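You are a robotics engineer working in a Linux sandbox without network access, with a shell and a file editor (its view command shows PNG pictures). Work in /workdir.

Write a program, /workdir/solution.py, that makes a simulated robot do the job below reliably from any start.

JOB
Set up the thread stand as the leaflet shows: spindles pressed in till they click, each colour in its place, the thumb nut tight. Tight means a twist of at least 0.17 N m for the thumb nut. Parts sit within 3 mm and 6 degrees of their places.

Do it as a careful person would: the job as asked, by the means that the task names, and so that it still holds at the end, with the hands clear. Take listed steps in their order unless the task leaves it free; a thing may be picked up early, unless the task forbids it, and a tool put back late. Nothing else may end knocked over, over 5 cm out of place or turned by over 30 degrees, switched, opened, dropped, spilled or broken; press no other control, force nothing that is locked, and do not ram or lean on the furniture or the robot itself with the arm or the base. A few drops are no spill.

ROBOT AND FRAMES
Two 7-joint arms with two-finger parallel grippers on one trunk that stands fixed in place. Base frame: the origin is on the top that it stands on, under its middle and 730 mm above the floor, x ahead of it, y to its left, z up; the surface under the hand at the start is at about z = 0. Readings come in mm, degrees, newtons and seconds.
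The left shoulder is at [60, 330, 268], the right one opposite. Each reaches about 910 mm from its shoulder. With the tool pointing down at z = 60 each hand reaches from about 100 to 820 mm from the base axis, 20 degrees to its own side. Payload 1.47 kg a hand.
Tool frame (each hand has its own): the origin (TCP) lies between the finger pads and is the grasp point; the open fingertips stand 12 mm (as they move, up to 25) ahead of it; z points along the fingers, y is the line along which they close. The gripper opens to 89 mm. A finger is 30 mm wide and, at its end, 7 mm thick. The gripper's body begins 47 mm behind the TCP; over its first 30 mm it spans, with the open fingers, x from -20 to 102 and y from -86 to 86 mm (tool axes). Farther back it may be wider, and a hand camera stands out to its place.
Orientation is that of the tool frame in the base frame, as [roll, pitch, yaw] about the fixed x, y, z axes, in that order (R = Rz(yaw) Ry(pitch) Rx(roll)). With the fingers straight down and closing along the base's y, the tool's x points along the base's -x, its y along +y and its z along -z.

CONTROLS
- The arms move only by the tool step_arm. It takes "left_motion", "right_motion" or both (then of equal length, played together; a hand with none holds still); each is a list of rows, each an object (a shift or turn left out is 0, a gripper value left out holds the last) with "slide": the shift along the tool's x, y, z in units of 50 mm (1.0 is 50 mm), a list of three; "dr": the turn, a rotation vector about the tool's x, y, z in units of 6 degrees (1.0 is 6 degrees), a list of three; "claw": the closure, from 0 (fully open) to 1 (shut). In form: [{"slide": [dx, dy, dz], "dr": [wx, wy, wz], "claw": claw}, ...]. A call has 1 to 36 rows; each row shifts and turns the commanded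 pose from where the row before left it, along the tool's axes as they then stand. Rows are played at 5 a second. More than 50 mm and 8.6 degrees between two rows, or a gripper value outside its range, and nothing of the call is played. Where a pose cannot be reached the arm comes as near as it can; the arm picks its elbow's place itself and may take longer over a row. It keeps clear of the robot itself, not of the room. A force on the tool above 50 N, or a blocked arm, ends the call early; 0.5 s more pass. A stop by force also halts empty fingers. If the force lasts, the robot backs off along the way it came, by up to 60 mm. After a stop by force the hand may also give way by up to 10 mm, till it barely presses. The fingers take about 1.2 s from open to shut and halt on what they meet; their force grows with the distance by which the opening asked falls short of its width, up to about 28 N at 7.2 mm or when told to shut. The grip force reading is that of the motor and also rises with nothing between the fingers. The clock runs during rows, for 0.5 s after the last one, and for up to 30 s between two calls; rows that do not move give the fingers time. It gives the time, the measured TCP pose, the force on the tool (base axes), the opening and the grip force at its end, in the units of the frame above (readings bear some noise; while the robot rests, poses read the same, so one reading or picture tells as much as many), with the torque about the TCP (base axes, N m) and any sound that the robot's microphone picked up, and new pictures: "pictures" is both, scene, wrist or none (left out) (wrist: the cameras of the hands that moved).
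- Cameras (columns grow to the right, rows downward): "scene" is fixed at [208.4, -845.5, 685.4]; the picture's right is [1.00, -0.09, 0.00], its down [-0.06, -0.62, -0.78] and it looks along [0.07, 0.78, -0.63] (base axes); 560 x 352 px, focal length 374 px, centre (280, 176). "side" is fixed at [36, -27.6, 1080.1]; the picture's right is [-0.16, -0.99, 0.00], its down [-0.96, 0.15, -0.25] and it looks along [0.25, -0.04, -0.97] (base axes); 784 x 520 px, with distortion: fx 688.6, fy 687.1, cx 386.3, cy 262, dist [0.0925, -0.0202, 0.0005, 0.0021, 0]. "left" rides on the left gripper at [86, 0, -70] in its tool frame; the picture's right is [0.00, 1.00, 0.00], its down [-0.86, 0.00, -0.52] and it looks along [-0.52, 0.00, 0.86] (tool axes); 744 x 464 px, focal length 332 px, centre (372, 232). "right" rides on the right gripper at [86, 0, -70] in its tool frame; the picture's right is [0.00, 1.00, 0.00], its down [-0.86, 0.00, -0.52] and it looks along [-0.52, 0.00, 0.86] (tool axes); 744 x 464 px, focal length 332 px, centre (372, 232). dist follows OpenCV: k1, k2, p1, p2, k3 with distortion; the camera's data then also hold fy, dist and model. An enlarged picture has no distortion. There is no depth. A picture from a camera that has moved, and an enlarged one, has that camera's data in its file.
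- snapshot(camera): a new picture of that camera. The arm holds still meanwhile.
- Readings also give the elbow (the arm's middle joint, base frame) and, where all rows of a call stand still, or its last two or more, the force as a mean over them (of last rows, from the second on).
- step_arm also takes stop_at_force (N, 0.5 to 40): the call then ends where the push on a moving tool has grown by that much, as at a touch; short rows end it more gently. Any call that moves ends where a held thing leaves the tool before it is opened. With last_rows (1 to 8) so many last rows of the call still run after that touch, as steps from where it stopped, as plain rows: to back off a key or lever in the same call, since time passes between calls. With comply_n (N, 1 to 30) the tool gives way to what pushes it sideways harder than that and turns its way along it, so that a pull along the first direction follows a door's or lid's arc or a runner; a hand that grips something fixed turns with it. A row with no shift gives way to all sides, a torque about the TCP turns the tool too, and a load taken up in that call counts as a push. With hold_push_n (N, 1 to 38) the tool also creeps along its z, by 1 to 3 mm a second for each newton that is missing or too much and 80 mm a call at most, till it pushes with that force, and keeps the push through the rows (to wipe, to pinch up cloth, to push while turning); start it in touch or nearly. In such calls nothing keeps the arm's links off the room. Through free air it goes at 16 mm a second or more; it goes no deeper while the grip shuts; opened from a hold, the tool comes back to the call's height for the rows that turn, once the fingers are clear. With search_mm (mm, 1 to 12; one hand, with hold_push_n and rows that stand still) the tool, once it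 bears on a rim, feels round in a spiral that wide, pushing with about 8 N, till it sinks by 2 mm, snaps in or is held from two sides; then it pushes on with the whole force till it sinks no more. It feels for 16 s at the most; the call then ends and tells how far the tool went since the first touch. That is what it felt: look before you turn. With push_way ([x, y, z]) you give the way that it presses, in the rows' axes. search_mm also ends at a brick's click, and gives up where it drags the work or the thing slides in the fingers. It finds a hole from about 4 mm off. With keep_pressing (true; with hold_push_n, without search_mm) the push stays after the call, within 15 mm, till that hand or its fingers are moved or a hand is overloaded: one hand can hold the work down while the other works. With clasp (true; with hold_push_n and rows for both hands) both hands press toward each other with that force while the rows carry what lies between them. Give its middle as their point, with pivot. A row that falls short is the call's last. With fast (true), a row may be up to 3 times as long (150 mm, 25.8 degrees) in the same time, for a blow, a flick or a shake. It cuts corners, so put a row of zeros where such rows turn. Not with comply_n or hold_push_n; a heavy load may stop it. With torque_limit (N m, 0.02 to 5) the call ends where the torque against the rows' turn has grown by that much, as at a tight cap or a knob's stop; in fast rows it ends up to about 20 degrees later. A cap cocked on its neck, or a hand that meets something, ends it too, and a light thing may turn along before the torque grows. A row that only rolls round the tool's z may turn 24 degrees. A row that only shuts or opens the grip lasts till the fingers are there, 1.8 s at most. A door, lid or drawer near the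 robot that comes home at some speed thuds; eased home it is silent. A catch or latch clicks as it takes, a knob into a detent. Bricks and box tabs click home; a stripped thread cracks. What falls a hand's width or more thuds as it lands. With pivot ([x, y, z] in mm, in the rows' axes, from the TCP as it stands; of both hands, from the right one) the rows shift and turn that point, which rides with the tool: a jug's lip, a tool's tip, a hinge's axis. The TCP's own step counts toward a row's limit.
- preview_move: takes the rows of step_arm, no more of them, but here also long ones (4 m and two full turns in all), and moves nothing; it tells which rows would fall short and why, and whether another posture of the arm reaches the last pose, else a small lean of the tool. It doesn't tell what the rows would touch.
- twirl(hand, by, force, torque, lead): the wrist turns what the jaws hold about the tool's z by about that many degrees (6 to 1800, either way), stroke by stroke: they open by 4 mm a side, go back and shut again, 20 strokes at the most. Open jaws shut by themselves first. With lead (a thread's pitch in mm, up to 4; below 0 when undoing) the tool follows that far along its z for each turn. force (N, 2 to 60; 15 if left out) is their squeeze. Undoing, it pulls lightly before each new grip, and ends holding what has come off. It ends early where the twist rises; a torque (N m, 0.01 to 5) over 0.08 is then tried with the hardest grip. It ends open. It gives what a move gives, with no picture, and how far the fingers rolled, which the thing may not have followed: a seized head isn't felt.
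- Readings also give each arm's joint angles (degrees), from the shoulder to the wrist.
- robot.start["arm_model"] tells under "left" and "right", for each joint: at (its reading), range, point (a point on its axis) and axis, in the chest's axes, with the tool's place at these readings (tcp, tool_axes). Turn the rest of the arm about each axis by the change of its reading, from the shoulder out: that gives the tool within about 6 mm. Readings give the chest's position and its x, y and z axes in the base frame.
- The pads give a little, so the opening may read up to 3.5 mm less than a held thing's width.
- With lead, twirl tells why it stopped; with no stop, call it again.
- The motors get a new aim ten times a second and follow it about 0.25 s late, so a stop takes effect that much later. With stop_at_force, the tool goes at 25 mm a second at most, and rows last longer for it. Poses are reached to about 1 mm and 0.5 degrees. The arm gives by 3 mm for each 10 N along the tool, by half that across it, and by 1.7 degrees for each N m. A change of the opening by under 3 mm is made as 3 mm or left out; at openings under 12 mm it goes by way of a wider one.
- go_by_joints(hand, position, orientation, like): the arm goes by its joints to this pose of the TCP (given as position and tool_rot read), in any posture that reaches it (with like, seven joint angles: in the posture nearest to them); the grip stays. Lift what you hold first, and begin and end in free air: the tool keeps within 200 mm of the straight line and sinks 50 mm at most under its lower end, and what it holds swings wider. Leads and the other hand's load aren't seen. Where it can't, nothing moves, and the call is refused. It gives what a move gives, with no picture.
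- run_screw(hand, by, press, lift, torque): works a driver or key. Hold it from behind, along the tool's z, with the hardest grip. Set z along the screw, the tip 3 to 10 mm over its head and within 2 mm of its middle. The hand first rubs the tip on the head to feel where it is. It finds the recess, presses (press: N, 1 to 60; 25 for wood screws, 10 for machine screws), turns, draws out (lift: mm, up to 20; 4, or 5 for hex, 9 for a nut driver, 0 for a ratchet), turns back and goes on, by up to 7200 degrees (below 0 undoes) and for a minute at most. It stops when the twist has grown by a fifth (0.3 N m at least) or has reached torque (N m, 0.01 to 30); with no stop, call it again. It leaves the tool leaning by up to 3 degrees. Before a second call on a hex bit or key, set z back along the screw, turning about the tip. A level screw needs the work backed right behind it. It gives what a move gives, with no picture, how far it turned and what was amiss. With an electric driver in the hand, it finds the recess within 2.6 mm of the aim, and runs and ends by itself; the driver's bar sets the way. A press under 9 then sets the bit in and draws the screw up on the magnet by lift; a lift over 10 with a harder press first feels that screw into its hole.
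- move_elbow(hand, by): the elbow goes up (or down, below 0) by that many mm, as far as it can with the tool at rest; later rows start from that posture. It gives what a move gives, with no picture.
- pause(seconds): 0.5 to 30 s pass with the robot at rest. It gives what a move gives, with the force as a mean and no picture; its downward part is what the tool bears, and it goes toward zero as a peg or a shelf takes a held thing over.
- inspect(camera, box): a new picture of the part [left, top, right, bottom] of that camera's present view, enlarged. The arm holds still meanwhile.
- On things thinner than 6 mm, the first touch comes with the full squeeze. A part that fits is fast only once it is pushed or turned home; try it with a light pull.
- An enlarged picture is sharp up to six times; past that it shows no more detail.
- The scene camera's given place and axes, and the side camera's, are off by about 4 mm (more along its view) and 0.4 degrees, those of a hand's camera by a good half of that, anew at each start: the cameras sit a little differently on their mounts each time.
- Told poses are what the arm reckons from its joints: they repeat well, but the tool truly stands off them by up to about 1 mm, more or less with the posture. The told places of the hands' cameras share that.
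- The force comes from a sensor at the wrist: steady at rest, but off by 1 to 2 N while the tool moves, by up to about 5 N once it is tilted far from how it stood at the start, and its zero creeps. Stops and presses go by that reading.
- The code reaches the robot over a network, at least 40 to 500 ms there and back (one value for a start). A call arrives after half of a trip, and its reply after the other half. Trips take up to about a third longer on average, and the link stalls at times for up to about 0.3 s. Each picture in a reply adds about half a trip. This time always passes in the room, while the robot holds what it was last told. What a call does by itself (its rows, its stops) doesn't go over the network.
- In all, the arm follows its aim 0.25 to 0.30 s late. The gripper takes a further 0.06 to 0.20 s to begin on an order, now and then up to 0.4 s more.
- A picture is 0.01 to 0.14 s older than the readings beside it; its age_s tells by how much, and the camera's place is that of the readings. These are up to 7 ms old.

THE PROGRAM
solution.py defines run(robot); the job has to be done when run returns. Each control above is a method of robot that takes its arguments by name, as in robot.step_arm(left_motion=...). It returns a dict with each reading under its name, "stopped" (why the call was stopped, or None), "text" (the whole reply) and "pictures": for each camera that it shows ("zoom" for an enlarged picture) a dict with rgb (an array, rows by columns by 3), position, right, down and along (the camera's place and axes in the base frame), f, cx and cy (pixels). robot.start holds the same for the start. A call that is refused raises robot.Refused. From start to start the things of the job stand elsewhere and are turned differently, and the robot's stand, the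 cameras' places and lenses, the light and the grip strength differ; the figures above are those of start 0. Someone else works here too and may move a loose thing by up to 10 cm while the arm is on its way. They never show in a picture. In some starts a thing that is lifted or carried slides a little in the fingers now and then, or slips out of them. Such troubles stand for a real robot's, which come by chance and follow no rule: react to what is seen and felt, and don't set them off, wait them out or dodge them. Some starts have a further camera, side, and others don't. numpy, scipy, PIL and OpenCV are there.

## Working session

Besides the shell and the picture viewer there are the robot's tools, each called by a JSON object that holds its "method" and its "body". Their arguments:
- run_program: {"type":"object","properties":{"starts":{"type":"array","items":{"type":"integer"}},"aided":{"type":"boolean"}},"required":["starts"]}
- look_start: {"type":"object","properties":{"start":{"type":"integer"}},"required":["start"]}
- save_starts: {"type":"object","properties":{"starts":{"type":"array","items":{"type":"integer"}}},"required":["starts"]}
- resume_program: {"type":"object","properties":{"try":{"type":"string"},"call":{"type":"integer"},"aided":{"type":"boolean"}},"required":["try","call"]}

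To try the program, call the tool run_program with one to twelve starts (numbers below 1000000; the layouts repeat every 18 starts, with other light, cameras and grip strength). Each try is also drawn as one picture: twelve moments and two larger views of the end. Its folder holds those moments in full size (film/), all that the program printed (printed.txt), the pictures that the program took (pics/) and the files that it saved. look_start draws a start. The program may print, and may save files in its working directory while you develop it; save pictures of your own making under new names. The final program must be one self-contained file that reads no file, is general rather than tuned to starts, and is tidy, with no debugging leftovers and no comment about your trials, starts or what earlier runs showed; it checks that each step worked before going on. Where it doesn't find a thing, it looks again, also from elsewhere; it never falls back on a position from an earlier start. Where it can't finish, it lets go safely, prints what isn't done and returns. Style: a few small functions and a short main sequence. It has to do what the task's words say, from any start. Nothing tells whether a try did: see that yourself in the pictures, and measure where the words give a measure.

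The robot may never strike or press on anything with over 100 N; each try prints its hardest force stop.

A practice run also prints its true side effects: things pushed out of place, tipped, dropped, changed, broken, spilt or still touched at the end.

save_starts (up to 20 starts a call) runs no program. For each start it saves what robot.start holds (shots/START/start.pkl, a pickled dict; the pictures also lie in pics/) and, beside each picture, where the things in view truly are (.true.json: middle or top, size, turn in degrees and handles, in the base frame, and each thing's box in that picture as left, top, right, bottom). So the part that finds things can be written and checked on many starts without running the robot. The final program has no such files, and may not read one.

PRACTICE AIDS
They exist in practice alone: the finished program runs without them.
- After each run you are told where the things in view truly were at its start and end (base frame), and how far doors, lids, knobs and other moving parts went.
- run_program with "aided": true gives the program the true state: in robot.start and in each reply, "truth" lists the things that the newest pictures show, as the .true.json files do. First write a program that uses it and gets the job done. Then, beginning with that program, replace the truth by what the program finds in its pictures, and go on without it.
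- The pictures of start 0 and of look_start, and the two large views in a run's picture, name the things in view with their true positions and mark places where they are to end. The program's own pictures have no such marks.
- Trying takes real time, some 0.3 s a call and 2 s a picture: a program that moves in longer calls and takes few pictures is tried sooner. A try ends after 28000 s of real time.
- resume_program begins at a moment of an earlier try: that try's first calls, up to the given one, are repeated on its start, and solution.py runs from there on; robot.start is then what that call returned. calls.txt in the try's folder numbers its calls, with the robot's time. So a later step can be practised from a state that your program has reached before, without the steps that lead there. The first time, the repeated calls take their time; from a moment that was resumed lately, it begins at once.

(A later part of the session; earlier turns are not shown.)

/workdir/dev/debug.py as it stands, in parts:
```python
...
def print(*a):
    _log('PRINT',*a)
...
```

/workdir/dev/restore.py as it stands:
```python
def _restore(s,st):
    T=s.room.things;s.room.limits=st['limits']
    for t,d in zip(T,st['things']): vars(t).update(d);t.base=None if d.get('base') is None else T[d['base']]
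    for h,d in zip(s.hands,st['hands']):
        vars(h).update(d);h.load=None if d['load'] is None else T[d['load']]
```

```bash
cd /workdir && cat src/60_room.py src/70_finder.py src/80_planner.py
```

```text
# ------------------------------------------------------------------ keeping clear

TRAVEL_GAP = 12.0


class Room:
    """What the arms have to keep clear of: the things on the table, the walls and each other."""

    def __init__(self, hands, things):
        self.hands, self.things = hands, things
        self.fixtures = [(TABLE, np.eye(4)), (TRUNK, np.eye(4))]
        self.fixtures += [(COLUMN, shift(*hand.chain.shoulder[:2])) for hand in hands]
        self.limits = np.array([max(hand.pose[0, 3] for hand in hands) + 160, hands[0].chain.shoulder[1] + 145])

    def other(self, hand):
        return self.hands[hand is self.hands[0]]

    def update(self, thing, pose):
        """Notes a thing's pose, and that of the parts which are stuck in it."""
        for part in self.things:
            if part.base is thing:
                self.update(part, pose @ inverse(thing.pose) @ part.pose)
        thing.pose, thing.hint = pose, None

    def floor(self, points):
        """The height of the table, the boards or the stand under the points, leaving out what is near an edge."""
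        heights = np.zeros(len(points))
        for thing in self.things:
            if thing.pose is not None and thing.kind in (STANDS, RACKS, TRAYS):
                flat = apply(inverse(thing.pose), points) * (X + Y)
                for solid in thing.shape.solids:
                    over = (flat @ solid.normals[:-2].T - solid.offsets[:-2]).max(1) < -3
                    heights[over] = PLATE_TOP if solid is STAND.solids[0] else solid.most[2]
        return heights

    def obstacles(self, but=()):
        held = [hand.load for hand in self.hands]
        return [(thing.shape, thing.pose) for thing in self.things
                if thing.pose is not None and thing not in held and thing not in but]

    def gap(self, shape, pose, but=()):
        return min(gap_between(shape, pose, *other) for other in self.fixtures + self.obstacles(but))

    def hidden_share(self, points, eye, but):
        """The share of the points that other parts hide from the eye."""
        hidden = np.zeros(len(points), bool)
        for thing in self.things:
            if thing.pose is not None and thing.host and thing is not but:
                hidden |= thing.shape.hides(apply(inverse(thing.pose), eye), apply(inverse(thing.pose), points))
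        return hidden.mean()

    def arm_gap(self, hand, joints, parked=False):
        """How near an arm's links come to anything, and its gripper to the walls and the other arm."""
        other = self.other(hand)
        other_joints = other.park_joints if parked else other.joints
        (centres, radii), (other_centres, other_radii) = hand.chain.balls(joints), other.chain.balls(other_joints)
        gripper, tool, other_tool = hand_shape(OPEN), hand.chain.forward(joints)[2], other.chain.forward(other_joints)[2]
        obstacles = self.fixtures[:2] + self.obstacles() + [(gripper, other_tool)]
        reach = np.vstack([centres + radii[:, None], apply(tool, gripper.corners)])[:, :2].max(0)
        return min((self.limits - reach).min(),
                   (norm(centres[:, None] - other_centres) - radii[:, None] - other_radii).min(),
                   gripper.gap_to(apply(inverse(tool), other_centres), other_radii),
                   gripper.gap_to(apply(inverse(tool), centres[:2]), radii[:2]),
                   gap_between(gripper, tool, gripper, other_tool),
                   *[shape.gap_to(apply(inverse(pose), centres), radii) for shape, pose in obstacles])

    def posture(self, hand, *poses, like=0.0, parked=False):
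        """Joint angles for the first pose, in a posture that reaches all the poses and keeps clear; or None."""
        for swivel in sorted(SWIVELS, key=lambda angle: abs(angle - like)):
            postures = []
            for pose in poses:
                joints = hand.chain.solve(pose, swivel)
                if joints is None or self.arm_gap(hand, joints, parked) < TRAVEL_GAP:
                    break
                postures.append(joints)
            else:
                if np.ptp(postures, axis=0).max() < 60:
                    return postures[0]
        return None

    def gap_at(self, hand, joints):
        tool = hand.chain.forward(joints)[2]
        load = self.gap(hand.load.shape, tool @ hand.load_pose) if hand.load else FAR
        return min(load, self.gap(hand_shape(round(hand.opening)), tool), self.arm_gap(hand, joints))

    def sweep_is_clear(self, hand, start, end, gap, lag):
        """Whether a move by joints keeps the gap; within lag steps of a tight start or end it need only be no tighter."""
        length = norm((hand.chain.forward(end)[2] - hand.chain.forward(start)[2])[:3, 3])
        count = int(max(length / 15, np.abs(end - start).max() / 8)) + 2
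        first, last = self.gap_at(hand, start), self.gap_at(hand, end)
        return all(self.gap_at(hand, start + (end - start) * k / count)
                   >= min(gap, first + 2 * max(k - lag, -1), last + 2 * max(count - k - lag, -1)) for k in range(1, count))

    def routes(self, hand, pose, joints):
        """Lists of (pose, joints) that lead to a goal, ever higher above the table."""
        def raised(tool, like, height):
            tool = nudged(tool, Z * (height - tool[2, 3]))
            return tool, self.posture(hand, tool, like=like[2])

        goal = (pose, joints)
        yield [goal]
        for height in max(pose[2, 3], hand.pose[2, 3]) + np.array([5, 45, 90, 150, 220]):
            up, over = raised(hand.pose, hand.joints, height), raised(pose, joints, height)
            middle = raised(hand.park, np.zeros(3), height)
            for route in ([up], [over], [up, over], [middle], [up, middle], [middle, over], [up, middle, over]):
                if all(stop is not None and self.gap_at(hand, stop) >= TRAVEL_GAP for _, stop in route):
                    yield route + [goal]

    def travel(self, hand, pose, joints=None):
        """Takes a hand through free air to a pose."""
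        joints = self.posture(hand, pose) if joints is None else joints
        if joints is None:
            raise NoWay(f'the {hand.name} hand cannot reach {pose[:3, 3].round()}')
        for gap, lag in ((TRAVEL_GAP, 2), (3, 2), (3, 9)):
            for route in self.routes(hand, pose, joints):
                stops = [hand.joints] + [stop for _, stop in route]
                if all(self.sweep_is_clear(hand, a, b, gap, lag) for a, b in zip(stops, stops[1:])):
                    for stop in route:
                        hand.swing_to(*stop)
                    return
        raise NoWay(f'the {hand.name} hand has no free way to {pose[:3, 3].round()}')

    def choose_park(self, hand):
        """Moves a hand's waiting place as far outward as the walls allow."""
        about = shift(*hand.chain.shoulder)
        for angle in (35, 25, 15, 8):
            pose = about @ turn(angle * np.sign(about[1, 3]) * Z) @ inverse(about) @ nudged(hand.park, 50 * Z)
            joints = self.posture(hand, pose)
            if joints is not None:
                hand.park, hand.park_joints = pose, joints
                return

    def park(self, hand):
        if norm((hand.pose - hand.park)[:3, 3]) > 5:
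            self.travel(hand, hand.park)

    def hand_for(self, point):
        """The hand that gets to a point best; the other one gets out of its way."""
        hand = min(self.hands, key=lambda hand: norm(hand.chain.shoulder - point) + 0.5 * norm(hand.pose[:3, 3] - point))
        self.park(self.other(hand))
        return hand


# ------------------------------------------------------------------ finding things

AGREES = 0.55
SIDES = ((-90, 0), (90, 0), (0, 0))
TABLE_TILES = [np.array([x, y, BOARD_TOP]) for x in (130, 290, 450) for y in range(-540, 451, 165)]


def colour_share(picture, thing, pose):
    skin = apply(pose, thing.shape.skin(apply(inverse(pose), picture.eye)))
    skin = skin[picture.shows(skin)]
    return picture.sample(picture.colours[thing.colour], picture.project(skin)).sum() / max(len(skin), 4) if len(skin) else 0


def fit_thing(pictures, thing, guess, loose=False):
    """A thing's pose near the guess and how well it agrees with the pictures, which it does not if its colour is missing."""
    if thing.host is None:
        pose, agreement = fit_edges(pictures, thing.shape, guess, (4, 4, 0.5, 0.1, 0.1, 2), in_view=0.3)
    elif thing.is_rod and tilt_of(guess) % 170 < 10:
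        foot = min(thing.kind.alike(guess), key=lambda pose: pose[2, 3])
        pose, agreement = fit_edges(pictures, thing.shape, guess, (2, 2, 0.7, 0.7, 0.7, 3), foot, in_view=0.4)
    else:
        spread = (4, 4, 4, 8, 8, 4) if loose else (2.5, 2.5, 1, *[60 / thing.shape.radius] * 2, 3)
        pose, agreement = fit_edges(pictures, thing.shape, guess, spread, in_view=0.6)
    coloured = thing.is_rod or max(colour_share(picture, thing, pose) for picture in pictures) > 0.4
    return pose, agreement * coloured


class Finder:
    """Keeps the things' poses up to date from the hand cameras' pictures."""

    def __init__(self, room):
        self.room = room

    def screens(self, but):
        return [(thing.shape, thing.pose) for thing in self.room.things
                if not (thing.lost or thing is but or thing.base and thing.base.lost)] + self.room.fixtures[1:]

    def look(self, hand, points=None, border=8.0, at=None):
        """A picture in which all that is known counts as a screen, save the thing looked at."""
        return hand.look(points, border, self.screens(at))

    def view(self, hand, point, side=0, pitch=0, distance=290):
        """Aims a hand's camera at a point, from about that side of the line from the shoulder. Tells whether it could."""
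        heading = np.degrees(np.arctan2(*(point - hand.chain.shoulder)[1::-1]))
        for aside, farther, less in product((0, -25, 25), (0, 50, 110), (0, 15, -25, 30, -50)):
            tool = tool_turn(heading + side + aside, pitch - less)
            tool[:3, 3] = point - apply(tool @ hand.mount, Z * (distance + farther))
            if self.room.gap(hand_shape(OPEN), tool) > 2 * TRAVEL_GAP:
                with suppress(NoWay):
                    self.room.travel(hand, tool)
                    if not hand.load:
                        hand.set_opening(OPEN)
                    return True
        return False

    def circle(self, hand, thing, pose, sides):
        """Pictures of a thing at a pose, from each (side, pitch) that can be reached."""
        return [self.look(hand, apply(pose, thing.shape.corners), 15, at=thing)
                for side in sides if self.view(hand, apply(pose, thing.shape.middle), *side)]

    def calibrate(self, hand, stand):
        """Finds how the camera truly sits on the hand, from views of the stand."""
        self.room.park(self.room.other(hand))
        pictures = self.circle(hand, stand, stand.pose, ((-100, 0), (0, 25), (20, -15), (100, 0)))
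        if len(pictures) < 2 or min(fit_edges([picture], stand.shape, stand.pose, LOOSE)[1] for picture in pictures) < 0.5:
            raise stand.doubt('is not where it was')
        offset, stand.pose = fit_mount(pictures, stand.shape, stand.pose)
        hand.mount = hand.mount @ offset

    def settled(self, thing, pose, eye, most):
        """The pose moved along the line of sight until the thing rests on what is under it, if that is within most."""
        shape = thing.shape
        if thing.host is None or thing.is_rod and tilt_of(pose) % 170 < 10:
            return pose
        if np.radians(tilt_of(pose)) * np.ptp(shape.corners[:, 0]) < 3:
            pose = nudged(pose @ shift(*shape.middle), rotation_vector=swing(pose[:3, 2], Z)) @ shift(*-shape.middle)
        for _ in range(3):
            points, sight = apply(pose, shape.feelers), apply(pose, shape.middle) - eye
            drop = (points[:, 2] - self.room.floor(points)).min()
            if abs(drop) < most:
                pose = nudged(pose, -sight * drop / min(sight[2], -0.5 * norm(sight)))
        return pose

    def confirm(self, hand, thing, *guesses):
        """Takes a thing as found if a new picture shows it close to one of the guesses."""
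        picture = self.look(hand, np.vstack([apply(guess, thing.shape.corners) for guess in guesses]), at=thing)
        pose, agreement = best(fit_thing([picture], thing, guess) for guess in guesses)
        if agreement > AGREES:
            self.room.update(thing, self.settled(thing, pose, picture.eye, 3))
        return agreement > AGREES

    def check_others(self, hand, but):
        """Raises a Setback if something that should be in plain view is not there."""
        picture = self.look(hand)
        for thing in self.room.things:
            if not (thing.lost or thing.base or thing is but) and norm(thing.middle - picture.eye) < 350:
                picture.screens = self.screens(thing)
                if picture.shows(picture.contour(thing.shape, thing.pose)[0]).mean() > 0.6:
                    if fit_edges([picture], thing.shape, thing.pose, (3, 3, 1, 1, 1, 1))[1] < 0.35:
                        raise thing.doubt('is not where it was')

    def candidates(self, hand, picture, thing, centre, half_width):
        """Looks closely at the likeliest places of a thing in a square of the table. Gives (pose, agreement) pairs."""
        tried, step = [], thing.kind.step
        for guess, score in search(picture, thing, centre, half_width, step):
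            spot = apply(guess, thing.shape.middle)
            if score > 0.4 and len(tried) < 3 and all(norm(spot - other) > min(thing.shape.radius, 40) for other in tried):
                tried.append(spot)
                close = self.look(hand, apply(guess, thing.shape.corners), 6 * step)
                guesses = [guess] + [pose for pose, _ in search(close, thing, spot, 5 * step, step / 2)[:3]]
                pose, agreement = best(fit_thing([close], thing, self.settled(thing, guess, close.eye, FAR), loose=True)
                                       for guess in guesses)
                yield self.settled(thing, pose, close.eye, FAR), agreement

    def scan(self, hand, centre, half_width, things):
        """Seeks the lost ones of the things in a square of the table, from where the hand is."""
        for thing in (thing for thing in things if thing.lost):
            picture = self.look(hand, centre + grid(half_width, half_width), 0)
            for pose, agreement in self.candidates(hand, picture, thing, centre, half_width):
                if agreement > AGREES:
                    self.room.update(thing, pose)
                    break

    def verify(self, hand, thing, guess):
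        """Takes a thing as found if pictures from several sides all show it at one pose near the guess."""
        pictures = [self.look(hand, apply(guess, thing.shape.corners), 15)] + self.circle(hand, thing, guess, SIDES)
        sight = unit(apply(guess, thing.shape.middle) - pictures[0].eye)
        pose, agreement = best(fit_thing(pictures, thing, nudged(guess, depth * sight), loose=True)
                               for depth in (0, -12, 12)[:1 if thing.host is None else 3])
        if agreement > AGREES:
            self.room.update(thing, self.settled(thing, pose, apply(pose, thing.shape.middle) + 300 * Z, 3))
        return agreement > AGREES

    def seek(self, thing):
        """Looks for a lost thing where it should be, then all over the table and from several sides."""
        near = apply(thing.hint, thing.shape.middle) * (X + Y) + BOARD_TOP * Z
        hand = self.room.hand_for(near)
        for side in SIDES[::-1] if thing.pose is not None else ():
            if self.view(hand, thing.middle, *side) and self.confirm(hand, thing, thing.pose, thing.hint):
                return
        tiles = sorted(TABLE_TILES, key=lambda tile: norm(tile - near))
        for side, tile in [*product((0, 80, -80), [near]), *product((0, -80), tiles[:6]), *product((20, 90), tiles)]:
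            hand = self.room.hand_for(tile)
            if self.view(hand, tile, side):
                fits = list(self.candidates(hand, self.look(hand, tile + grid(130, 130), 0), thing, tile, 130))
                if fits and best(fits)[1] > 0.5 and self.verify(hand, thing, best(fits)[0]):
                    return
        raise GiveUp(f'the {thing.name} is nowhere to be seen')


# ------------------------------------------------------------------ choosing a grip

ROOMY, TIGHT = 6.0, 0.8
LIFT, HOVER = 45.0, 16.0


@dataclass
class Stance:
    """A part's pose for taking or leaving it, the arm's joints just short of it, and how awkward that is."""
    pose: np.ndarray
    joints: np.ndarray
    cost: float


def standoff(part, grip):
    """How far the tool stands back from a grip when its fingers are well clear of the part."""
    points = apply(inverse(grip.tool), part.shape.feelers)
    return 50 - points[np.abs(points[:, 0]) < 40, 2].min()


def slant_costs(hand, tools):
    """A cost for each tool pose that grows as it leans and as the wrist is twisted."""
    outward, facing = unit((tools[:, :3, 3] - hand.chain.shoulder) * (X + Y)), unit(np.cross(Z, tools[:, :3, 1]))
    lean, twist = (np.degrees(np.arccos(np.clip(cosine, -1, 1))) for cosine in (-tools[:, 2, 2], (outward * facing).sum(1)))
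    return np.where(lean < 100, 0.025 * lean + 0.005 * twist, np.inf)


class Planner:
    """Chooses the hand, the grip and the arm's posture for moving a part."""

    def __init__(self, room):
        self.room, self.random = room, np.random.default_rng(0)
        self.whim = 0.0  # how much chance is mixed into the costs, so that what has failed is not done the same way again

    def stance(self, hand, part, grip, poses, height=None, budget=100.0):
        """The handiest of a part's poses for taking it or, given a height to come down from, for leaving it; or None."""
        room, shape, choice = self.room, hand_shape(grip.width, grip.width + PLAY), None
        tools = poses @ grip.tool
        costs = slant_costs(hand, tools) + self.whim * self.random.random(len(tools))
        costs[(tools[:, 2, :3] @ shape.corners.T).min(1) + tools[:, 2, 3] < TIGHT] = np.inf
        for cost, pose, tool in sorted(zip(costs, poses, tools), key=lambda option: option[0]):
            if cost >= budget:
                break
            if height is None:
                path = [nudged(tool, LIFT * Z)] + [tool @ shift(z=-back) for back in np.linspace(5, standoff(part, grip), 4)]
            else:
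                path = [nudged(tool, up * Z) for up in np.linspace(5, max(height + HOVER, standoff(part, grip)), 5)]
            if hand.chain.may_reach(tool) and room.gap(shape, tool, but=[part]) > TIGHT:
                gap = min(ROOMY, *[room.gap(shape, stop, but=[part]) for stop in path])
                hidden = room.hidden_share(apply(pose, some(part.shape.feelers, 40)), (path[-1] @ hand.mount)[:3, 3], part)
                cost += 8 / max(gap, 0.01) - 8 / ROOMY + 4 * hidden
                joints = room.posture(hand, path[-1], path[0], tool, parked=True) if cost < budget and gap > TIGHT else None
                if joints is not None:
                    choice, budget = Stance(pose, joints, cost), cost - 0.3
        return choice

    def move(self, part, grips, goals, height):
        """The handiest (hand, grip, stance) for taking a part so that it can be left at one of the goals; or None."""
        starts, options = part.kind.alike(part.pose), []
        for hand, grip in product(self.room.hands, grips):
            fixed = grip.cost + 0.003 * abs(part.middle[1] - hand.chain.shoulder[1]) + self.whim * self.random.random()
            options.append((fixed, *[slant_costs(hand, poses @ grip.tool).min() for poses in (starts, goals)], hand, grip))
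        choice, budget = None, 100.0
        for fixed, least_take, least_leave, hand, grip in sorted(options, key=lambda option: sum(option[:3])):
            if fixed + least_take + least_leave >= budget:
                break
            take = self.stance(hand, part, grip, starts, None, budget - fixed - least_leave)
            leave = take and self.stance(hand, part, grip, goals, height, budget - fixed - take.cost)
            if leave:
                choice, budget = (hand, grip, take), fixed + take.cost + leave.cost - 0.5
        return choice

    def free_spots(self, part):
        """A few level, bare spots near a part that a hand pointing down can reach."""
        ring = Shape(drum(1, 60, part.shape.radius + 20, count=12), spacing=10)
        spots = []
        for spot in sorted(grid(480, 30) + 340 * X, key=lambda spot: norm(spot - part.middle)):
            handy = min(norm((spot - hand.chain.shoulder)[:2]) for hand in self.room.hands) > 240
            inside = 180 < spot[0] and (spot[:2] < self.room.limits - (150, 110)).all()
            if handy and inside and len(spots) < 4 and all(norm(spot - other) > 80 for other in spots):
                floor = self.room.floor(ring.feelers + spot)
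                if np.ptp(floor) == 0 and self.room.gap(ring, shift(*spot + floor[0] * Z), but=[part]) > 0:
                    spots.append(spot + floor[0] * Z)
        return spots

    def rest_stops(self, part):
        """Sets of poses in which to put a part down for a better grip: standing if it can, else lying."""
        kind, spots = part.kind, self.free_spots(part)
        for tilts in ((0, kind.topples, -kind.topples), (90, -90))[not kind.topples:] if spots else ():
            yield np.array([kind.resting(turn(yaw * Z) @ turn(tilt * Y), spot)
                            for spot, tilt, yaw in product(spots, tilts, range(0, 360, 30))])

    def next_take(self, part):
        """How to take a part so that it can go to its place, or else to a rest stop."""
        kind = part.kind
        move = self.move(part, [grip for grip in kind.grips if kind.can_be_fitted(grip)], kind.alike(part.place), kind.entry)
        for goals in () if move else self.rest_stops(part):
            move = move or self.move(part, kind.grips, goals, 0)
        if move is None:
            raise GiveUp(f'no hand can get at the {part.name}')
        return move
```

```bash
cd /workdir && cat src/90_job.py; cat dev/debug.py; cat tools/rep.sh tools/resume.py
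```

```text
# ------------------------------------------------------------------ the job

SETBACKS = 16
CLICK_FORCES = (14, 27, 40)
NUT_TORQUE = 0.25


def is_in_place(part):
    """Whether a part is in its place; a rod may still have to be pressed home."""
    offset, slack = part.offset, part.kind.entry - 4 if part.is_rod else 3
    twist = tilt_of(offset) if part.kind.turns == ROUND else norm(turn_of(offset))
    return norm(offset[:2, 3]) < 3 and abs(offset[2, 3]) < slack and twist < 6


def line_up(hand, height):
    """Brings the load's foot over its place without turning the tool."""
    part = hand.load
    hand.slide(apply(part.place, height * Z) - (part.pose - hand.pose + hand.aim)[:3, 3], pace=3, stop_at_force=4)


def lower(hand, height, pace, force):
    """Lowers the load to a height over its place. Tells whether it got there without meeting anything."""
    part = hand.load
    return part.height < height or not hand.slide((height - part.height) * part.place[:3, 2], pace, stop_at_force=force)


class Job:
    """The steps of the job."""

    def __init__(self, robot):
        self.link = Link(robot)
        self.hands = [Hand(self.link, 'left'), Hand(self.link, 'right')]
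        self.stand, self.leaflet = Thing('stand', STANDS, 'green'), Thing('leaflet', LEAFLETS, 'green')
        self.boards = [Thing('rack', RACKS, 'wood'), Thing('tray', TRAYS, 'wood')]
        self.parts = parts_in_order(self.stand)
        self.room = Room(self.hands, [self.leaflet, self.stand, *self.boards, *self.parts])
        self.finder, self.planner = Finder(self.room), Planner(self.room)

    def persist(self, step, *arguments):
        """Repeats a step until it tells that it is done. Before each try, what is lost is sought."""
        for count in range(SETBACKS):
            self.planner.whim = 0.15 * count
            try:
                for thing in self.room.things:
                    if thing.hint is not None:
                        self.finder.seek(thing)
                if step(*arguments):
                    return
            except Setback as setback:
                print(f'Trying again: {setback}.')
        raise GiveUp('too many tries have failed')

    def survey(self):
        """Finds all the things, and the walls behind the leaflet and beside the rack."""
        room, rack = self.room, self.boards[0]
        for hand in self.hands[::-1]:
            hand.slide(max((hand.park - hand.pose)[2, 3], 0) * Z)
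            room.park(hand)
            hand.grey = table_grey(hand.look().rgb)
        self.find_large_things()
        room.limits = np.array([self.leaflet.pose[0, 3] + 195, max(room.limits[1], rack.pose[1, 3] + 285)])
        for rod, at in zip((part for part in self.parts if part.is_rod), (*RACK_SPINDLES, RACK_MAST)):
            rod.pose, rod.base = rack.pose @ shift(*at, BOARD_TOP), rack
        for hand in self.hands:
            room.choose_park(hand)
        for hand, board in zip(self.hands, self.boards):
            self.persist(self.find_parts, hand, board)

    def find_large_things(self):
        for yaw, (hand, board) in product((0, 30, -30), list(zip(self.hands, self.boards))[::-1]):
            for pitch, centre, things in ((35, 550 * X, [self.leaflet]),
                                          (0, 330 * X + 0.6 * hand.park[1, 3] * Y, [self.stand, board])):
                if any(thing.lost for thing in things):
                    hand.glide(nudged(hand.park, rotation_vector=yaw * Z) @ turn(pitch * Y))
                    self.finder.scan(hand, centre, 250, things)
        for thing in (self.leaflet, self.stand, *self.boards):
            if thing.lost:
                raise GiveUp(f'the {thing.name} is nowhere to be seen')

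    def find_parts(self, hand, board):
        kinds = (HOLDERS, NUTS) if board.kind is RACKS else (BOBBINS, CONES, BARS)
        parts = [part for part in self.parts[::-1] if part.kind in kinds and part.lost]
        self.finder.calibrate(hand, self.stand)
        for side, pitch, distance in ((0, 12, 420), (70, 0, 330), (-70, 0, 330)):
            if any(part.lost for part in parts) and self.finder.view(hand, board.middle, side, pitch, distance):
                if not self.finder.confirm(hand, board, board.pose) and side == 0:
                    raise board.doubt('is not where it was')
                self.finder.scan(hand, board.middle, 190, parts)
        for part in parts:
            part.hint = board.pose if part.lost else None
        return True

    def take(self, part):
        hand, grip, stance = self.planner.next_take(part)
        back = standoff(part, grip)
        self.room.park(self.room.other(hand))
        hand.set_opening(grip.width + PLAY)
        self.room.travel(hand, stance.pose @ grip.tool @ shift(z=-back), stance.joints)
        self.finder.check_others(hand, but=part)
        if not self.finder.confirm(hand, part, stance.pose):
            raise part.doubt('is not where it was')
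        tool = part.pose @ grip.tool
        hand.glide(tool @ shift(z=15 - back))
        if hand.slide((tool - hand.aim)[:3, 3], pace=4, stop_at_force=5):
            if norm((hand.pose - tool)[:3, 3]) > 3:
                hand.glide(tool @ shift(z=-back))
                raise part.doubt('could not be reached: the fingers met something')
            hand.slide(-1.5 * tool[:3, 2])
        hand.set_opening(0)
        if abs(hand.opening - grip.width) > 4.5:
            hand.set_opening(max(hand.opening, grip.width) + PLAY)
            hand.glide(tool @ shift(z=-back))
            raise part.doubt('is not between the fingers')
        hand.load, hand.load_pose, hand.load_home, part.base = part, inverse(hand.pose) @ part.pose, part.pose, None
        hand.load_pose[1, 3] = 0
        hand.slide(LIFT * Z, pace=8)

    def measure_load(self, hand, picture):
        part, tool = hand.load, picture.camera @ inverse(hand.mount)
        pose, agreement = best(fit_edges([picture], part.shape, tool @ hand.load_pose, spread, tool @ shift(z=15))
                               for spread in ((1, 0.2, 2, 0.3, 2, 0.3), (3, 0.2, 4, 0.3, 8, 0.3)))
        hand.load_pose = inverse(tool) @ pose
        part.pose = hand.pose @ hand.load_pose

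    def measure_hosts(self, hand, close):
        for host in dict.fromkeys((self.stand, hand.load.host)):
            pictures = [close, self.finder.look(hand, host.corners, at=host)]
            close.screens = pictures[1].screens
            spread = (2, 2, 0.5, 0.1, 0.1, 1) if host is self.stand else (0.5, 0.5, 0.3, 0.5, 0.5, 1)
            pose, agreement = fit_edges(pictures, host.shape, host.pose, spread, host.pose)
            if agreement > 0.45:
                self.room.update(host, pose)
            elif host is self.stand:
                raise host.doubt('is not where it was')

    def hover(self, hand, stance):
        """Holds the load in line with its place, as a picture of both shows them."""
        def tool_over(height):
            return part.place @ shift(z=part.kind.entry + height) @ inverse(hand.load_pose)

        part = hand.load
        hand.load_pose = hand.load_pose @ inverse(stance.pose) @ part.place
        planned = tool_over(HOVER)
        self.room.travel(hand, planned, stance.joints)
        if part.kind.peek:
            hand.slide(-part.kind.peek * part.pose[:3, 1])
        mouth = apply(part.place, grid(22, 22) + part.kind.entry * Z)
        close = self.finder.look(hand, np.vstack([part.corners, mouth]), 5, at=part)
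        self.measure_load(hand, close)
        self.measure_hosts(hand, close)
        if norm((tool_over(HOVER) - planned)[:3, 3]) > 4 or norm(turn_of(inverse(planned) @ tool_over(HOVER))) > 4:
            raise Setback(f'the {part.name} has shifted in the fingers')
        hand.glide(tool_over(9), pace=5)

    def insert(self, hand):
        part, entry = hand.load, hand.load.kind.entry
        line_up(hand, entry + 3)
        if not lower(hand, entry - 7, 1, 3.5) and part.height > entry - 4:
            hand.play([{}] * 2, hold_push_n=4, search_mm=3, push_way=(-Z @ hand.aim[:3, :3]).tolist())
        if part.height > entry - 5:
            hand.slide((entry + HOVER - part.height) * Z, pace=5)
            raise Setback(f'the {part.name} did not slide home')
        if lower(hand, 4, 4, 6) or lower(hand, 4, 3, 6):
            lower(hand, -5, 1, 4)

    def screw_on(self, hand):
        line_up(hand, NUTS.entry + 3)
        lower(hand, 0, 1, 3)
        print('nut height', hand.load.height)
        for _ in range(3):
            reply = self.link.call('twirl', hand=hand.name, by=1800, force=15, torque=NUT_TORQUE, lead=1)
            if reply['stopped']:
                break
        hand.aim = hand.pose

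    def let_go(self, hand):
        up = max(hand.load.kind.entry + HOVER, standoff(hand.load, Grip(inverse(hand.load_pose), 0)))
        part = hand.unload()
        hand.set_opening(hand.opening + PLAY)
        hand.slide(up * Z, pace=12)
        if not self.finder.confirm(hand, part, part.pose, part.hint):
            raise part.doubt('is not where it was left')

    def put_down(self, hand):
        part, grip = hand.load, Grip(inverse(hand.load_pose), round(hand.opening))
        for goals in self.planner.rest_stops(part):
            stance = self.planner.stance(hand, part, grip, goals, 0)
            if stance:
                self.room.travel(hand, nudged(stance.pose @ grip.tool, 2 * HOVER * Z), stance.joints)
                hand.slide(-2 * HOVER * Z, pace=2, stop_at_force=4)
                return self.let_go(hand)
        raise GiveUp(f'there is no room to put the {part.name} down')

    def leave(self, hand):
        """Puts the load in its place or, where this grip does not allow that, down for another grip."""
        part, grip = hand.load, Grip(inverse(hand.load_pose), round(hand.opening))
        self.room.park(self.room.other(hand))
        stance = part.kind.can_be_fitted(grip) and self.planner.stance(hand, part, grip, part.kind.alike(part.place), part.kind.entry)
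        if not stance:
            return self.put_down(hand)
        self.hover(hand, stance)
        (self.screw_on if part.kind is NUTS else self.insert)(hand)
        self.let_go(hand)

    def press_home(self, rod):
        """Presses on a rod's top with shut fingers: a spindle till it clicks, the mast till it stands on the bottom."""
        press = Grip(shift(*2 * rod.shape.middle + tip_reach(0) * Z) @ DOWN, 0)
        hand = min(self.hands, key=lambda hand: norm(hand.pose[:3, 3] - rod.middle))
        stance = self.planner.stance(hand, rod, press, rod.kind.alike(rod.pose), 0)
        if not stance:
            hand = self.room.other(hand)
            stance = self.planner.stance(hand, rod, press, rod.kind.alike(rod.pose), 0)
        if not stance:
            raise GiveUp(f'no hand can press the {rod.name} home')
        self.room.park(self.room.other(hand))
        hand.set_opening(0)
        self.room.travel(hand, nudged(stance.pose @ press.tool, HOVER * Z), stance.joints)
        for force in CLICK_FORCES if rod.kind is SPINDLES else (5,):
            touched = hand.slide(-(HOVER + rod.kind.entry) * Z, pace=1.5, stop_at_force=force)
            height = (hand.pose - rod.place @ press.tool)[2, 3]
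            if self.link.clicked or not touched:
                break
        hand.slide((HOVER + rod.kind.entry - height) * Z)
        if abs(height) > 2.5:
            raise rod.doubt('is not at its depth')

    def fit(self, part):
        """Brings a part a step nearer to its place. Tells whether it is there."""
        if not any(hand.load for hand in self.hands) and not is_in_place(part):
            self.take(part)
        for hand in self.hands:
            if hand.load:
                self.leave(hand)
        if is_in_place(part):
            if part.is_rod:
                self.press_home(part)
            part.pose, part.base, part.done = part.place, part.host, True
        return part.done


def run(robot):
    job = Job(robot)
    job.survey()
    for part in job.parts:
        if not part.done:
            job.link.clicked = False
            job.persist(job.fit, part)
    for hand in job.hands:
        job.room.park(hand)


# ================= DEBUG (dev builds only)
import time as _t,pickle as _pk,traceback as _tb,builtins as _b
np.set_printoptions(precision=1,suppress=True,linewidth=190)
_f=open('log.txt','w');_N=[0];_T=[0];_NAME={}
def _log(*a): _f.write('%6.1f '%_T[0]+' '.join(('%.2f'%x if isinstance(x,(float,np.floating)) else str(x)) for x in a)+'\n');_f.flush()
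def print(*a):
    _log('PRINT',*a)
def _pp(p): return '%s t%.1f y%.0f'%(p[:3,3],tilt_of(p),np.degrees(np.arctan2(p[1,0],p[0,0])))
def _wrap(owner,name):
    def deco(w):
        f=getattr(owner,name) if owner else globals()[name]
        g=lambda *a,**k:w(f,*a,**k)
        setattr(owner,name,g) if owner else globals().__setitem__(name,g)
    return deco
_TR=[]
def _err(thing):
    key={'cone':'thread cone','stand':'stand base','rack':'board','tray':'board'}.get(thing.name.split()[-1],thing.name.split()[-1])
    c=[t for t in _TR if t['name'].endswith(key)]
    if not c or thing.pose is None or thing.kind is LEAFLETS: return ''
    t=min(c,key=lambda t:norm(thing.middle-t['centre']));e=thing.middle-t['centre']
    return '%s %s tilt %s'%('ERR' if norm(e)>3.5 else 'err',e,t.get('tilt'))
_SKIP=('time:','left_','right_','chest')
@_wrap(Link,'call')
def _(f,s,c,**k):
    r=f(s,c,**k)
    if r.get('truth') and r.get('pictures'): _TR[:]=r['truth']['things'] if isinstance(r['truth'],dict) else r['truth']
    if 'time' in r:
        _T[0]=r['time'];h=k.get('hand') or ('left' if 'left_motion' in k else 'right')
        extra=[l for l in r['text'].split('\n') if l and not l.startswith(_SKIP) and 'joints allow' not in l and 'head pan' not in l]
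        if c!='pause' or len(extra)>1:
            rows=k.get(h+'_motion',[])
            _log('  ',c,h,len(rows),{a:b for a,b in k.items() if a not in('hand','position','orientation','like') and 'motion' not in a} or '',np.array(r[h+'_position']),'F',np.array(r[h+'_force']),'T',r[h+'_wrist_torque'],'o',r[h+'_opening'],np.round(k['like']) if 'like' in k else '',' | '.join(extra).replace('the force on the tool changed by as much as was asked','FORCE').split('; the commanded')[0])
    return r
def _overlay(pic,shape,pose,fn):
    im=pic.rgb[:,:,::-1].copy()
    pts,_=shape.contour(apply(inverse(pose),pic.eye));pts=apply(pose,pts);pts=pts[pic.shows(pts)]
    for u,v in pic.project(pts): cv2.circle(im,(int(round(u*16)),int(round(v*16))),16,(255,0,255),-1,cv2.LINE_8,4)
    cv2.imwrite(fn,im,[cv2.IMWRITE_JPEG_QUALITY,85])
for _k,_v in list(globals().items()):
    if isinstance(_v,Shape): _NAME[id(_v)]=_k
import sys as _sys
@_wrap(None,'fit_edges')
def _(f,pics,shape,guess,*a,**k):
    t=_t.process_time();pose,ag=f(pics,shape,guess,*a,**k)
    fr=_sys._getframe(2);who=[]
    while fr and len(who)<1:
        if fr.f_code.co_name not in('fit_thing','best','<genexpr>','<listcomp>'): who.append(fr.f_code.co_name)
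        fr=fr.f_back
    if who[0] in('fit_mount',) or who[0]=='check_others' and ag>.4: return pose,ag
    _N[0]+=1;n=_NAME.get(id(shape),'x')
    for i,p in enumerate(pics): _overlay(p,shape,pose,'f%03d_%s_%d.jpg'%(_N[0],n,i))
    _log('  fit',_N[0],who[0],n,'ag',ag,_pp(pose),'moved',apply(pose,shape.middle)-apply(guess,shape.middle),'turned',turn_of(pose@inverse(guess)),'%.1fs'%(_t.process_time()-t))
    return pose,ag
for _n in('confirm','verify'):
    @_wrap(Finder,_n)
    def _(f,s,hand,thing,*a,_n=_n,**k):
        r=f(s,hand,thing,*a,**k);_log(' '+_n,thing.name,r,_pp(thing.pose) if r else '',_err(thing),*(['offset',_pp(thing.offset)] if r and thing.host and norm(thing.offset[:2,3])<20 else []));return r
@_wrap(Finder,'scan')
def _(f,s,hand,c,w,things):
    T=[t for t in things if t.lost];f(s,hand,c,w,things)
    for t in T:_log(' scan',t.name,'LOST' if t.lost else _pp(t.pose),_err(t))
@_wrap(None,'lower')
def _(f,hand,*a):
    r=f(hand,*a);_log(' lower',hand.load.name,a,r,hand.load.offset[:3,3]);return r
@_wrap(None,'search')
def _(f,pic,thing,c,hw,*a,**k):
    t=_t.process_time();r=f(pic,thing,c,hw,*a,**k)
    if hw>60:_log('  search',thing.name,c,'%.1fs'%(_t.process_time()-t),*([r[0][1],_pp(r[0][0])] if r else []))
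    return r
@_wrap(None,'fit_mount')
def _(f,*a,**k):
    r=f(*a,**k);_log(' mount',len(a[0]),r[0][:3,3],turn_of(r[0]).round(2).tolist(),_pp(r[1]));return r
@_wrap(Planner,'move')
def _(f,room,part,*a,**k):
    t=_t.process_time();p=f(room,part,*a,**k)
    _log('PLAN',part.name,_pp(part.pose),'%.1fs'%(_t.process_time()-t),*([p[0].name,'pitch %.0f'%np.degrees(np.arctan2(p[1].tool[2,0],-p[1].tool[2,2])),inverse(p[1].tool)[:3,3],'w',p[1].width,'costs',p[1].cost,p[2].cost,np.round(p[2].joints)] if p else ['NONE']))
    return p
_JOB=[];_ST=[]
def _state(tag):
    s=_JOB[0];T=s.room.things
    _ST.append(dict(tag=tag,time=_T[0],readings={k:v for k,v in s.link.readings.items() if k not in('pictures','truth')},limits=s.room.limits,
        things=[{k:(T.index(v) if isinstance(v,Thing) else v) for k,v in vars(t).items() if k not in('kind','host')} for t in T],
        hands=[dict(mount=h.mount,grey=h.grey,load_pose=h.load_pose,aim=h.aim,load=T.index(h.load) if h.load else None) for h in s.hands]))
    _pk.dump(dict(start={k:v for k,v in s.link.robot.start.items() if k not in('pictures','truth')},states=_ST),open('states.pkl','wb'))
@_wrap(Job,'__init__')
def _(f,s,r):
    f(s,r);_JOB.append(s)
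for _o,_n in ((Job,'take'),(Job,'leave'),(Finder,'seek')):
    @_wrap(_o,_n)
    def _(f,*a,_n=_n,**k):
        _state(_n);return f(*a,**k)
@_wrap(None,'run')
def _(f,robot):
    try: f(robot)
    except Exception: _log(_tb.format_exc());_b.print(_tb.format_exc().split('\n')[-2])
    _log('END cpu',_t.process_time())
#!/bin/sh
for d in /workdir/runs/$1_start*; do echo "== ${d##*/}"; grep -E "PRINT|END|Error|GiveUp:|True.*ERR|scan.*ERR|leant|hardest|thud" $d/log.txt | sed -E 's/PRINT (Trying again: )?//; s/ +/ /g' | cut -c1-${3:-130} | uniq | head -${2:-16}; done
import sys,pickle,base64,os
run,t=sys.argv[1],float(sys.argv[2])
D=pickle.load(open(f'/workdir/runs/{run}/states.pkl','rb'))
st=min(D['states'],key=lambda s:abs(s['time']-t))
calls=[l.split() for l in open(f'/workdir/runs/{run}/calls.txt')]
c=min((c for c in calls if c[3] not in('inspect','snapshot')),key=lambda c:abs(float(c[1])-st['time']))
open('/workdir/dev/_resume.py','w').write(open('/workdir/dev/restore.py').read()+f'''
import base64 as _b64
_RS,_R0=_pk.loads(_b64.b64decode({base64.b64encode(pickle.dumps((st,D["start"]["arm_model"])))!r}))
Job.survey=lambda s:_restore(s,_RS)
@_wrap(None,'run')
def _(f,robot):
    robot.start.setdefault('arm_model',_R0);f(robot)
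''')
os.system('/workdir/build.sh dev/debug.py dev/_resume.py '+' '.join(sys.argv[3:]))
print('resume',run,'call',c,st['tag'],st['time'])
```

```bash
cd /workdir && for s in 26 39 38; do echo == $s; awk '/PLAN thumb/{f=1} f' runs/013_start$s/log.txt | cut -c1-330 | grep -E "twirl|nut|lower|END|PRINT" | head -22; done; cat dev/restore.py; cat tools/ed.py
```

```text
== 26
 695.6 PLAN thumb nut [366.9 232.5   8. ] t0.0 y-180 0.2s left pitch 0 [ 0.  -0.  34.1] w 23 costs 0.92 0.02 [ 18. -12.   0. 158.  -0.  34.  -5.]
 704.3  confirm thumb nut True [366.8 233.3   8. ] t0.0 y-22 err [ 0.8  1.3 -0.4] tilt 0
 724.4  lower thumb nut (0, 1, 3) False [ 0.5 -0.5  5.6]
 724.4 PRINT nut height 5.58
 789.2    twirl left 0 {'by': 1800, 'force': 15, 'torque': 0.25, 'lead': 1} [309.3  65.8 249.6] F [0.1 0.2 0. ] T [-0.01, 0.02, 0.01] o 34.60  fingers rolled: 1120.0 | strokes: 7
 850.5    twirl left 0 {'by': 1800, 'force': 15, 'torque': 0.25, 'lead': 1} [309.2  67.8 248.3] F [ 0.3 -0.1  0.2] T [0.05, 0.06, 0.0] o 34.60  fingers rolled: 900.0 | strokes: 6
 874.9    twirl left 0 {'by': 1800, 'force': 15, 'torque': 0.25, 'lead': 1} [310.   68.  248.4] F [0.  0.  0.1] T [0.01, 0.01, 0.01] o 34.60  fingers rolled: 134.0 | strokes: 3 | stopped: the twist at the wrist rose to the torque asked for
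 878.7  confirm thumb nut True [309.3  65.8 208.6] t0.0 y3 err [ 0.3 -0.2  0.1] tilt 0 offset [-0.8 -0.6  0.5] t0.2 y1
 884.5 END cpu 164.59
== 39
 805.4 PLAN thumb nut [441.4 165.2   8. ] t0.0 y-180 0.2s left pitch 0 [ 0.  -0.  34.1] w 23 costs 0.92 0.10 [ 23.   4.   0. 139.  -0.  36. -20.]
 814.9  confirm thumb nut True [441.  165.2   8. ] t0.0 y-43 err [ 0.   0.2 -0.4] tilt 0
 837.4  lower thumb nut (0, 1, 3) False [-0.  -0.4  6.8]
 837.4 PRINT nut height 6.79
 902.0    twirl left 0 {'by': 1800, 'force': 15, 'torque': 0.25, 'lead': 1} [299.7 -58.5 247. ] F [-0.1  1.4 -1. ] T [-0.18, -0.01, 0.01] o 34.80  fingers rolled: 1060.0 | strokes: 7
 963.3    twirl left 0 {'by': 1800, 'force': 15, 'torque': 0.25, 'lead': 1} [299.1 -57.7 242.9] F [-0.5  1.6 -0.8] T [-0.22, -0.06, 0.01] o 34.80  fingers rolled: 890.0 | strokes: 6
 998.3    twirl left 0 {'by': 1800, 'force': 15, 'torque': 0.25, 'lead': 1} [299.8 -58.2 241.9] F [-0.4  1.4 -0.6] T [-0.19, -0.05, 0.01] o 34.30  fingers rolled: 236.0 | strokes: 4 | stopped: the twist at the wrist rose to the torque asked for
1002.5  confirm thumb nut True [300.5 -59.9 209.1] t0.0 y39 err [0.5 0.1 0.7] tilt 0 offset [-0.2 -0.2  0.7] t0.1 y-2
1006.3 END cpu 178.76
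== 38
1012.3 PLAN thumb nut [395.3 139.    8. ] t0.0 y-180 0.1s left pitch 0 [ 0.  -0.  34.1] w 23 costs 0.92 0.02 [ 30.  -1.   0. 145.   0.  35.  -4.]
1020.6  confirm thumb nut True [395.1 139.5   8. ] t0.0 y-33 err [ 0.1  0.5 -0.4] tilt 0
1042.1  lower thumb nut (0, 1, 3) False [-0.4  0.1  7. ]
1042.1 PRINT nut height 7.00
1104.2    twirl left 0 {'by': 1800, 'force': 15, 'torque': 0.25, 'lead': 1} [ 237.1 -139.2  246.3] F [ 0.5 -0.7 -0.8] T [0.12, 0.08, 0.01] o 34.80  fingers rolled: 1050.0 | strokes: 7
1163.9    twirl left 0 {'by': 1800, 'force': 15, 'torque': 0.25, 'lead': 1} [ 237.  -137.   244.5] F [ 0.3 -0.9 -0.8] T [0.16, 0.05, 0.01] o 34.80  fingers rolled: 900.0 | strokes: 6
1198.2    twirl left 0 {'by': 1800, 'force': 15, 'torque': 0.25, 'lead': 1} [ 237.1 -137.7  243.2] F [ 0.3 -0.8 -0.6] T [0.14, 0.04, 0.02] o 34.80  fingers rolled: 240.0 | strokes: 4 | stopped: the twist at the wrist rose to the torque asked for
1202.0  confirm thumb nut True [ 239.  -142.8  213.6] t0.0 y173 ERR [ 2.  -2.8  5.1] tilt 0 offset [-2.3  2.3  5.6] t0.1 y-4
1202.0 PLAN thumb nut [ 239.  -142.8  213.6] t0.0 y173 0.1s right pitch 0 [ 0.  -0.  34.1] w 23 costs 0.92 0.13 [ 46. -44.   0. 144.  -0.  80.  -2.]
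1211.1  confirm thumb nut True [ 239.  -138.3  212.7] t0.0 y48 ERR [2.  1.7 4.2] tilt 0 offset [-1.7 -2.2  4.8] t0.1 y-6
1229.8  lower thumb nut (0, 1, 3) False [0.4 1.  0.5]
1229.8 PRINT nut height 0.50
1241.7    twirl right 0 {'by': 1800, 'force': 15, 'torque': 0.25, 'lead': 1} [ 235.6 -141.6  246.2] F [0.  0.6 0.2] T [-0.08, 0.03, 0.0] o 34.30  fingers rolled: 11.0 | strokes: 2 | stopped: the twist at the wrist rose to the torque asked for
1245.7  confirm thumb nut True [ 237.3 -140.   208.9] t0.0 y175 err [0.3 0.  0.5] tilt 0 offset [-1.7 -1.9  0.6] t0.7 y6
1249.2 END cpu 277.41
def _restore(s,st):
    T=s.room.things;s.room.limits=st['limits']
    for t,d in zip(T,st['things']): vars(t).update(d);t.base=None if d.get('base') is None else T[d['base']]
    for h,d in zip(s.hands,st['hands']):
        vars(h).update(d);h.load=None if d['load'] is None else T[d['load']]
import glob
def ed(key,*pairs):
    p=glob.glob(f'/workdir/src/{key}*.py')[0] if '/' not in key else key
    s=open(p).read()
    for a,b in zip(pairs[::2],pairs[1::2]):
        assert s.count(a)==1,(key,s.count(a),a)
        s=s.replace(a,b)
    open(p,'w').write(s)

def between(key,a,b,new):
    p=glob.glob(f'/workdir/src/{key}*.py')[0] if '/' not in key else key
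    s=open(p).read();i=s.index(a);j=s.index(b,i) if b else len(s)
    open(p,'w').write(s[:i]+new+s[j:])
```

```bash
cd /workdir && ls runs/013_start38 | grep -v "^f[0-9]" | head; ls runs | tail -8; ls runs/013_start38/film | head -30; tail -5 runs/013_start26/calls.txt; ls runs/013_start38/pics | tail -5
```

```text
calls.txt
film
film.png
log.txt
pics
printed.txt
solution.py
states.pkl
010_start26
011_start26
011_start39
012_start26
012_start39
013_start26
013_start38
013_start39
00_0s.png
01_34s.png
02_73s.png
03_115s.png
04_179s.png
05_265s.png
06_413s.png
07_569s.png
08_741s.png
09_895s.png
10_1104s.png
11_1249s.png
435 877.6 s step_arm
436 878.7 s pause
437 878.9 s inspect
438 881.0 s go_by_joints
439 884.5 s go_by_joints
625_zoom.png
626_zoom.json
626_zoom.png
635_zoom.json
635_zoom.png
```

```bash
cd /workdir && tail -9 runs/013_start26/calls.txt && cat > solution.py <<'EOF'
def run(robot):
    def show(tag,r):
        extra=[l for l in r['text'].split('\n') if l and not l.startswith(('time:','left_','right_','chest')) and 'joints allow' not in l and 'head pan' not in l]
        print(tag,r['left_position'],r['left_tool_rot'][2],r['left_wrist_torque'][2],r['left_opening'],' | '.join(extra)[:90])
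    show('s',robot.pause(seconds=.5))
    show('shut',robot.step_arm(left_motion=[{'claw':1}]))
    for k in range(16):
        show('f',robot.step_arm(left_motion=[{'dr':[0,0,.25]}]*2+[{}]*2))
EOF
```

```text
431 789.2 s twirl
432 850.5 s twirl
433 874.9 s twirl
434 876.1 s step_arm
435 877.6 s step_arm
436 878.7 s pause
437 878.9 s inspect
438 881.0 s go_by_joints
439 884.5 s go_by_joints
```

{"method": "resume_program", "body": {"try": "013_start26", "call": 433, "aided": true}}

```text
start 26: the program ran to its end; ended at 901 s after 18 calls; force stops 0; side effects: stand nut is still touched; picture: runs/014_start26/film.png
truly, at the start (base frame, mm): thread stand base middle [311.0, 24.0, 25.0], turned 3.0 degrees; cone holder middle [351.0, 375.0, 25.0], turned -7.0 degrees; red thread cone middle [311.0, -258.0, 47.0], turned -165.0 degrees; cone holder middle [267.0, 220.0, 25.0], turned 53.0 degrees; yellow thread cone middle [290.0, -359.0, 47.0], turned -60.0 degrees; cone holder middle [368.0, 171.0, 21.0], turned 91.0 degrees; blue thread cone middle [355.0, -183.0, 47.0], turned -76.0 degrees; red bobbin middle [222.0, -357.0, 14.0], turned -113.0 degrees; blue bobbin middle [246.0, -185.0, 14.0], turned 146.0 degrees; mast middle [405.0, 340.0, 107.0], turned -90.0 degrees; thread guide bar middle [425.0, -272.0, 25.0], turned -89.0 degrees; spindle middle [310.0, 355.0, 58.0], turned -90.0 degrees; spindle middle [310.0, 290.0, 58.0], turned -90.0 degrees; spindle middle [310.0, 225.0, 58.0], turned -90.0 degrees; thumb nut middle [366.0, 232.0, 19.0], turned 8.0 degrees; leaflet middle [580.0, 15.0, 133.0], turned -90.0 degrees
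truly, at the end (base frame, mm): thread stand base middle [311.0, 24.0, 25.0], turned 3.0 degrees; cone holder middle [311.0, 15.0, 49.0], turned -50.0 degrees; red thread cone middle [237.0, 12.0, 71.0], turned -122.0 degrees; cone holder middle [236.0, 11.0, 49.0], turned 23.0 degrees; yellow thread cone middle [311.0, 16.0, 71.0], turned -13.0 degrees; cone holder middle [386.0, 19.0, 49.0], turned 80.0 degrees; blue thread cone middle [387.0, 19.0, 71.0], turned -56.0 degrees; red bobbin middle [276.0, -24.0, 26.0], turned -50.0 degrees; blue bobbin middle [350.0, -20.0, 26.0], turned -159.0 degrees; mast middle [309.0, 67.0, 119.0], turned 179.0 degrees; thread guide bar middle [309.0, 55.0, 205.0], turned -2.0 degrees; spindle middle [386.0, 18.0, 70.0], turned -145.0 degrees; spindle middle [311.0, 14.0, 70.0], turned -135.0 degrees; spindle middle [236.0, 11.0, 70.0], turned -124.0 degrees; thumb nut middle [309.0, 67.0, 219.0], turned -37.0 degrees; leaflet middle [580.0, 15.0, 133.0], turned -90.0 degrees
s [309.9, 68.1, 248.4] 164.9 0.0 34.6 
shut [309.9, 68.1, 248.4] 164.9 0.01 22.7 
f [309.8, 67.9, 248.4] 162.4 0.12 22.7 
f [309.7, 67.4, 248.5] 159.6 0.39 22.7 
f [309.7, 67.8, 248.5] 156.7 0.31 22.7 
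f [309.4, 67.9, 248.5] 153.5 0.29 22.7 
f [309.8, 67.8, 248.5] 150.5 0.25 23.0 
f [310.2, 68.0, 248.4] 147.6 0.29 23.0 
f [310.0, 68.1, 248.5] 144.6 0.27 23.0 
f [309.8, 67.7, 248.5] 141.3 0.19 23.0 
f [310.2, 68.1, 248.5] 138.3 0.15 22.7 
f [310.1, 67.8, 248.5] 135.5 0.14 22.7 
f [309.5, 67.9, 248.2] 132.3 0.22 22.4 
f [309.7, 68.0, 248.2] 129.4 0.26 22.4 
f [309.6, 67.7, 248.2] 126.7 0.33 22.7 
f [309.8, 67.8, 248.2] 123.5 0.31 22.7 
f [309.8, 67.6, 248.2] 120.7 0.29 22.7 
f [309.8, 67.8, 248.3] 117.7 0.27 23.0
```

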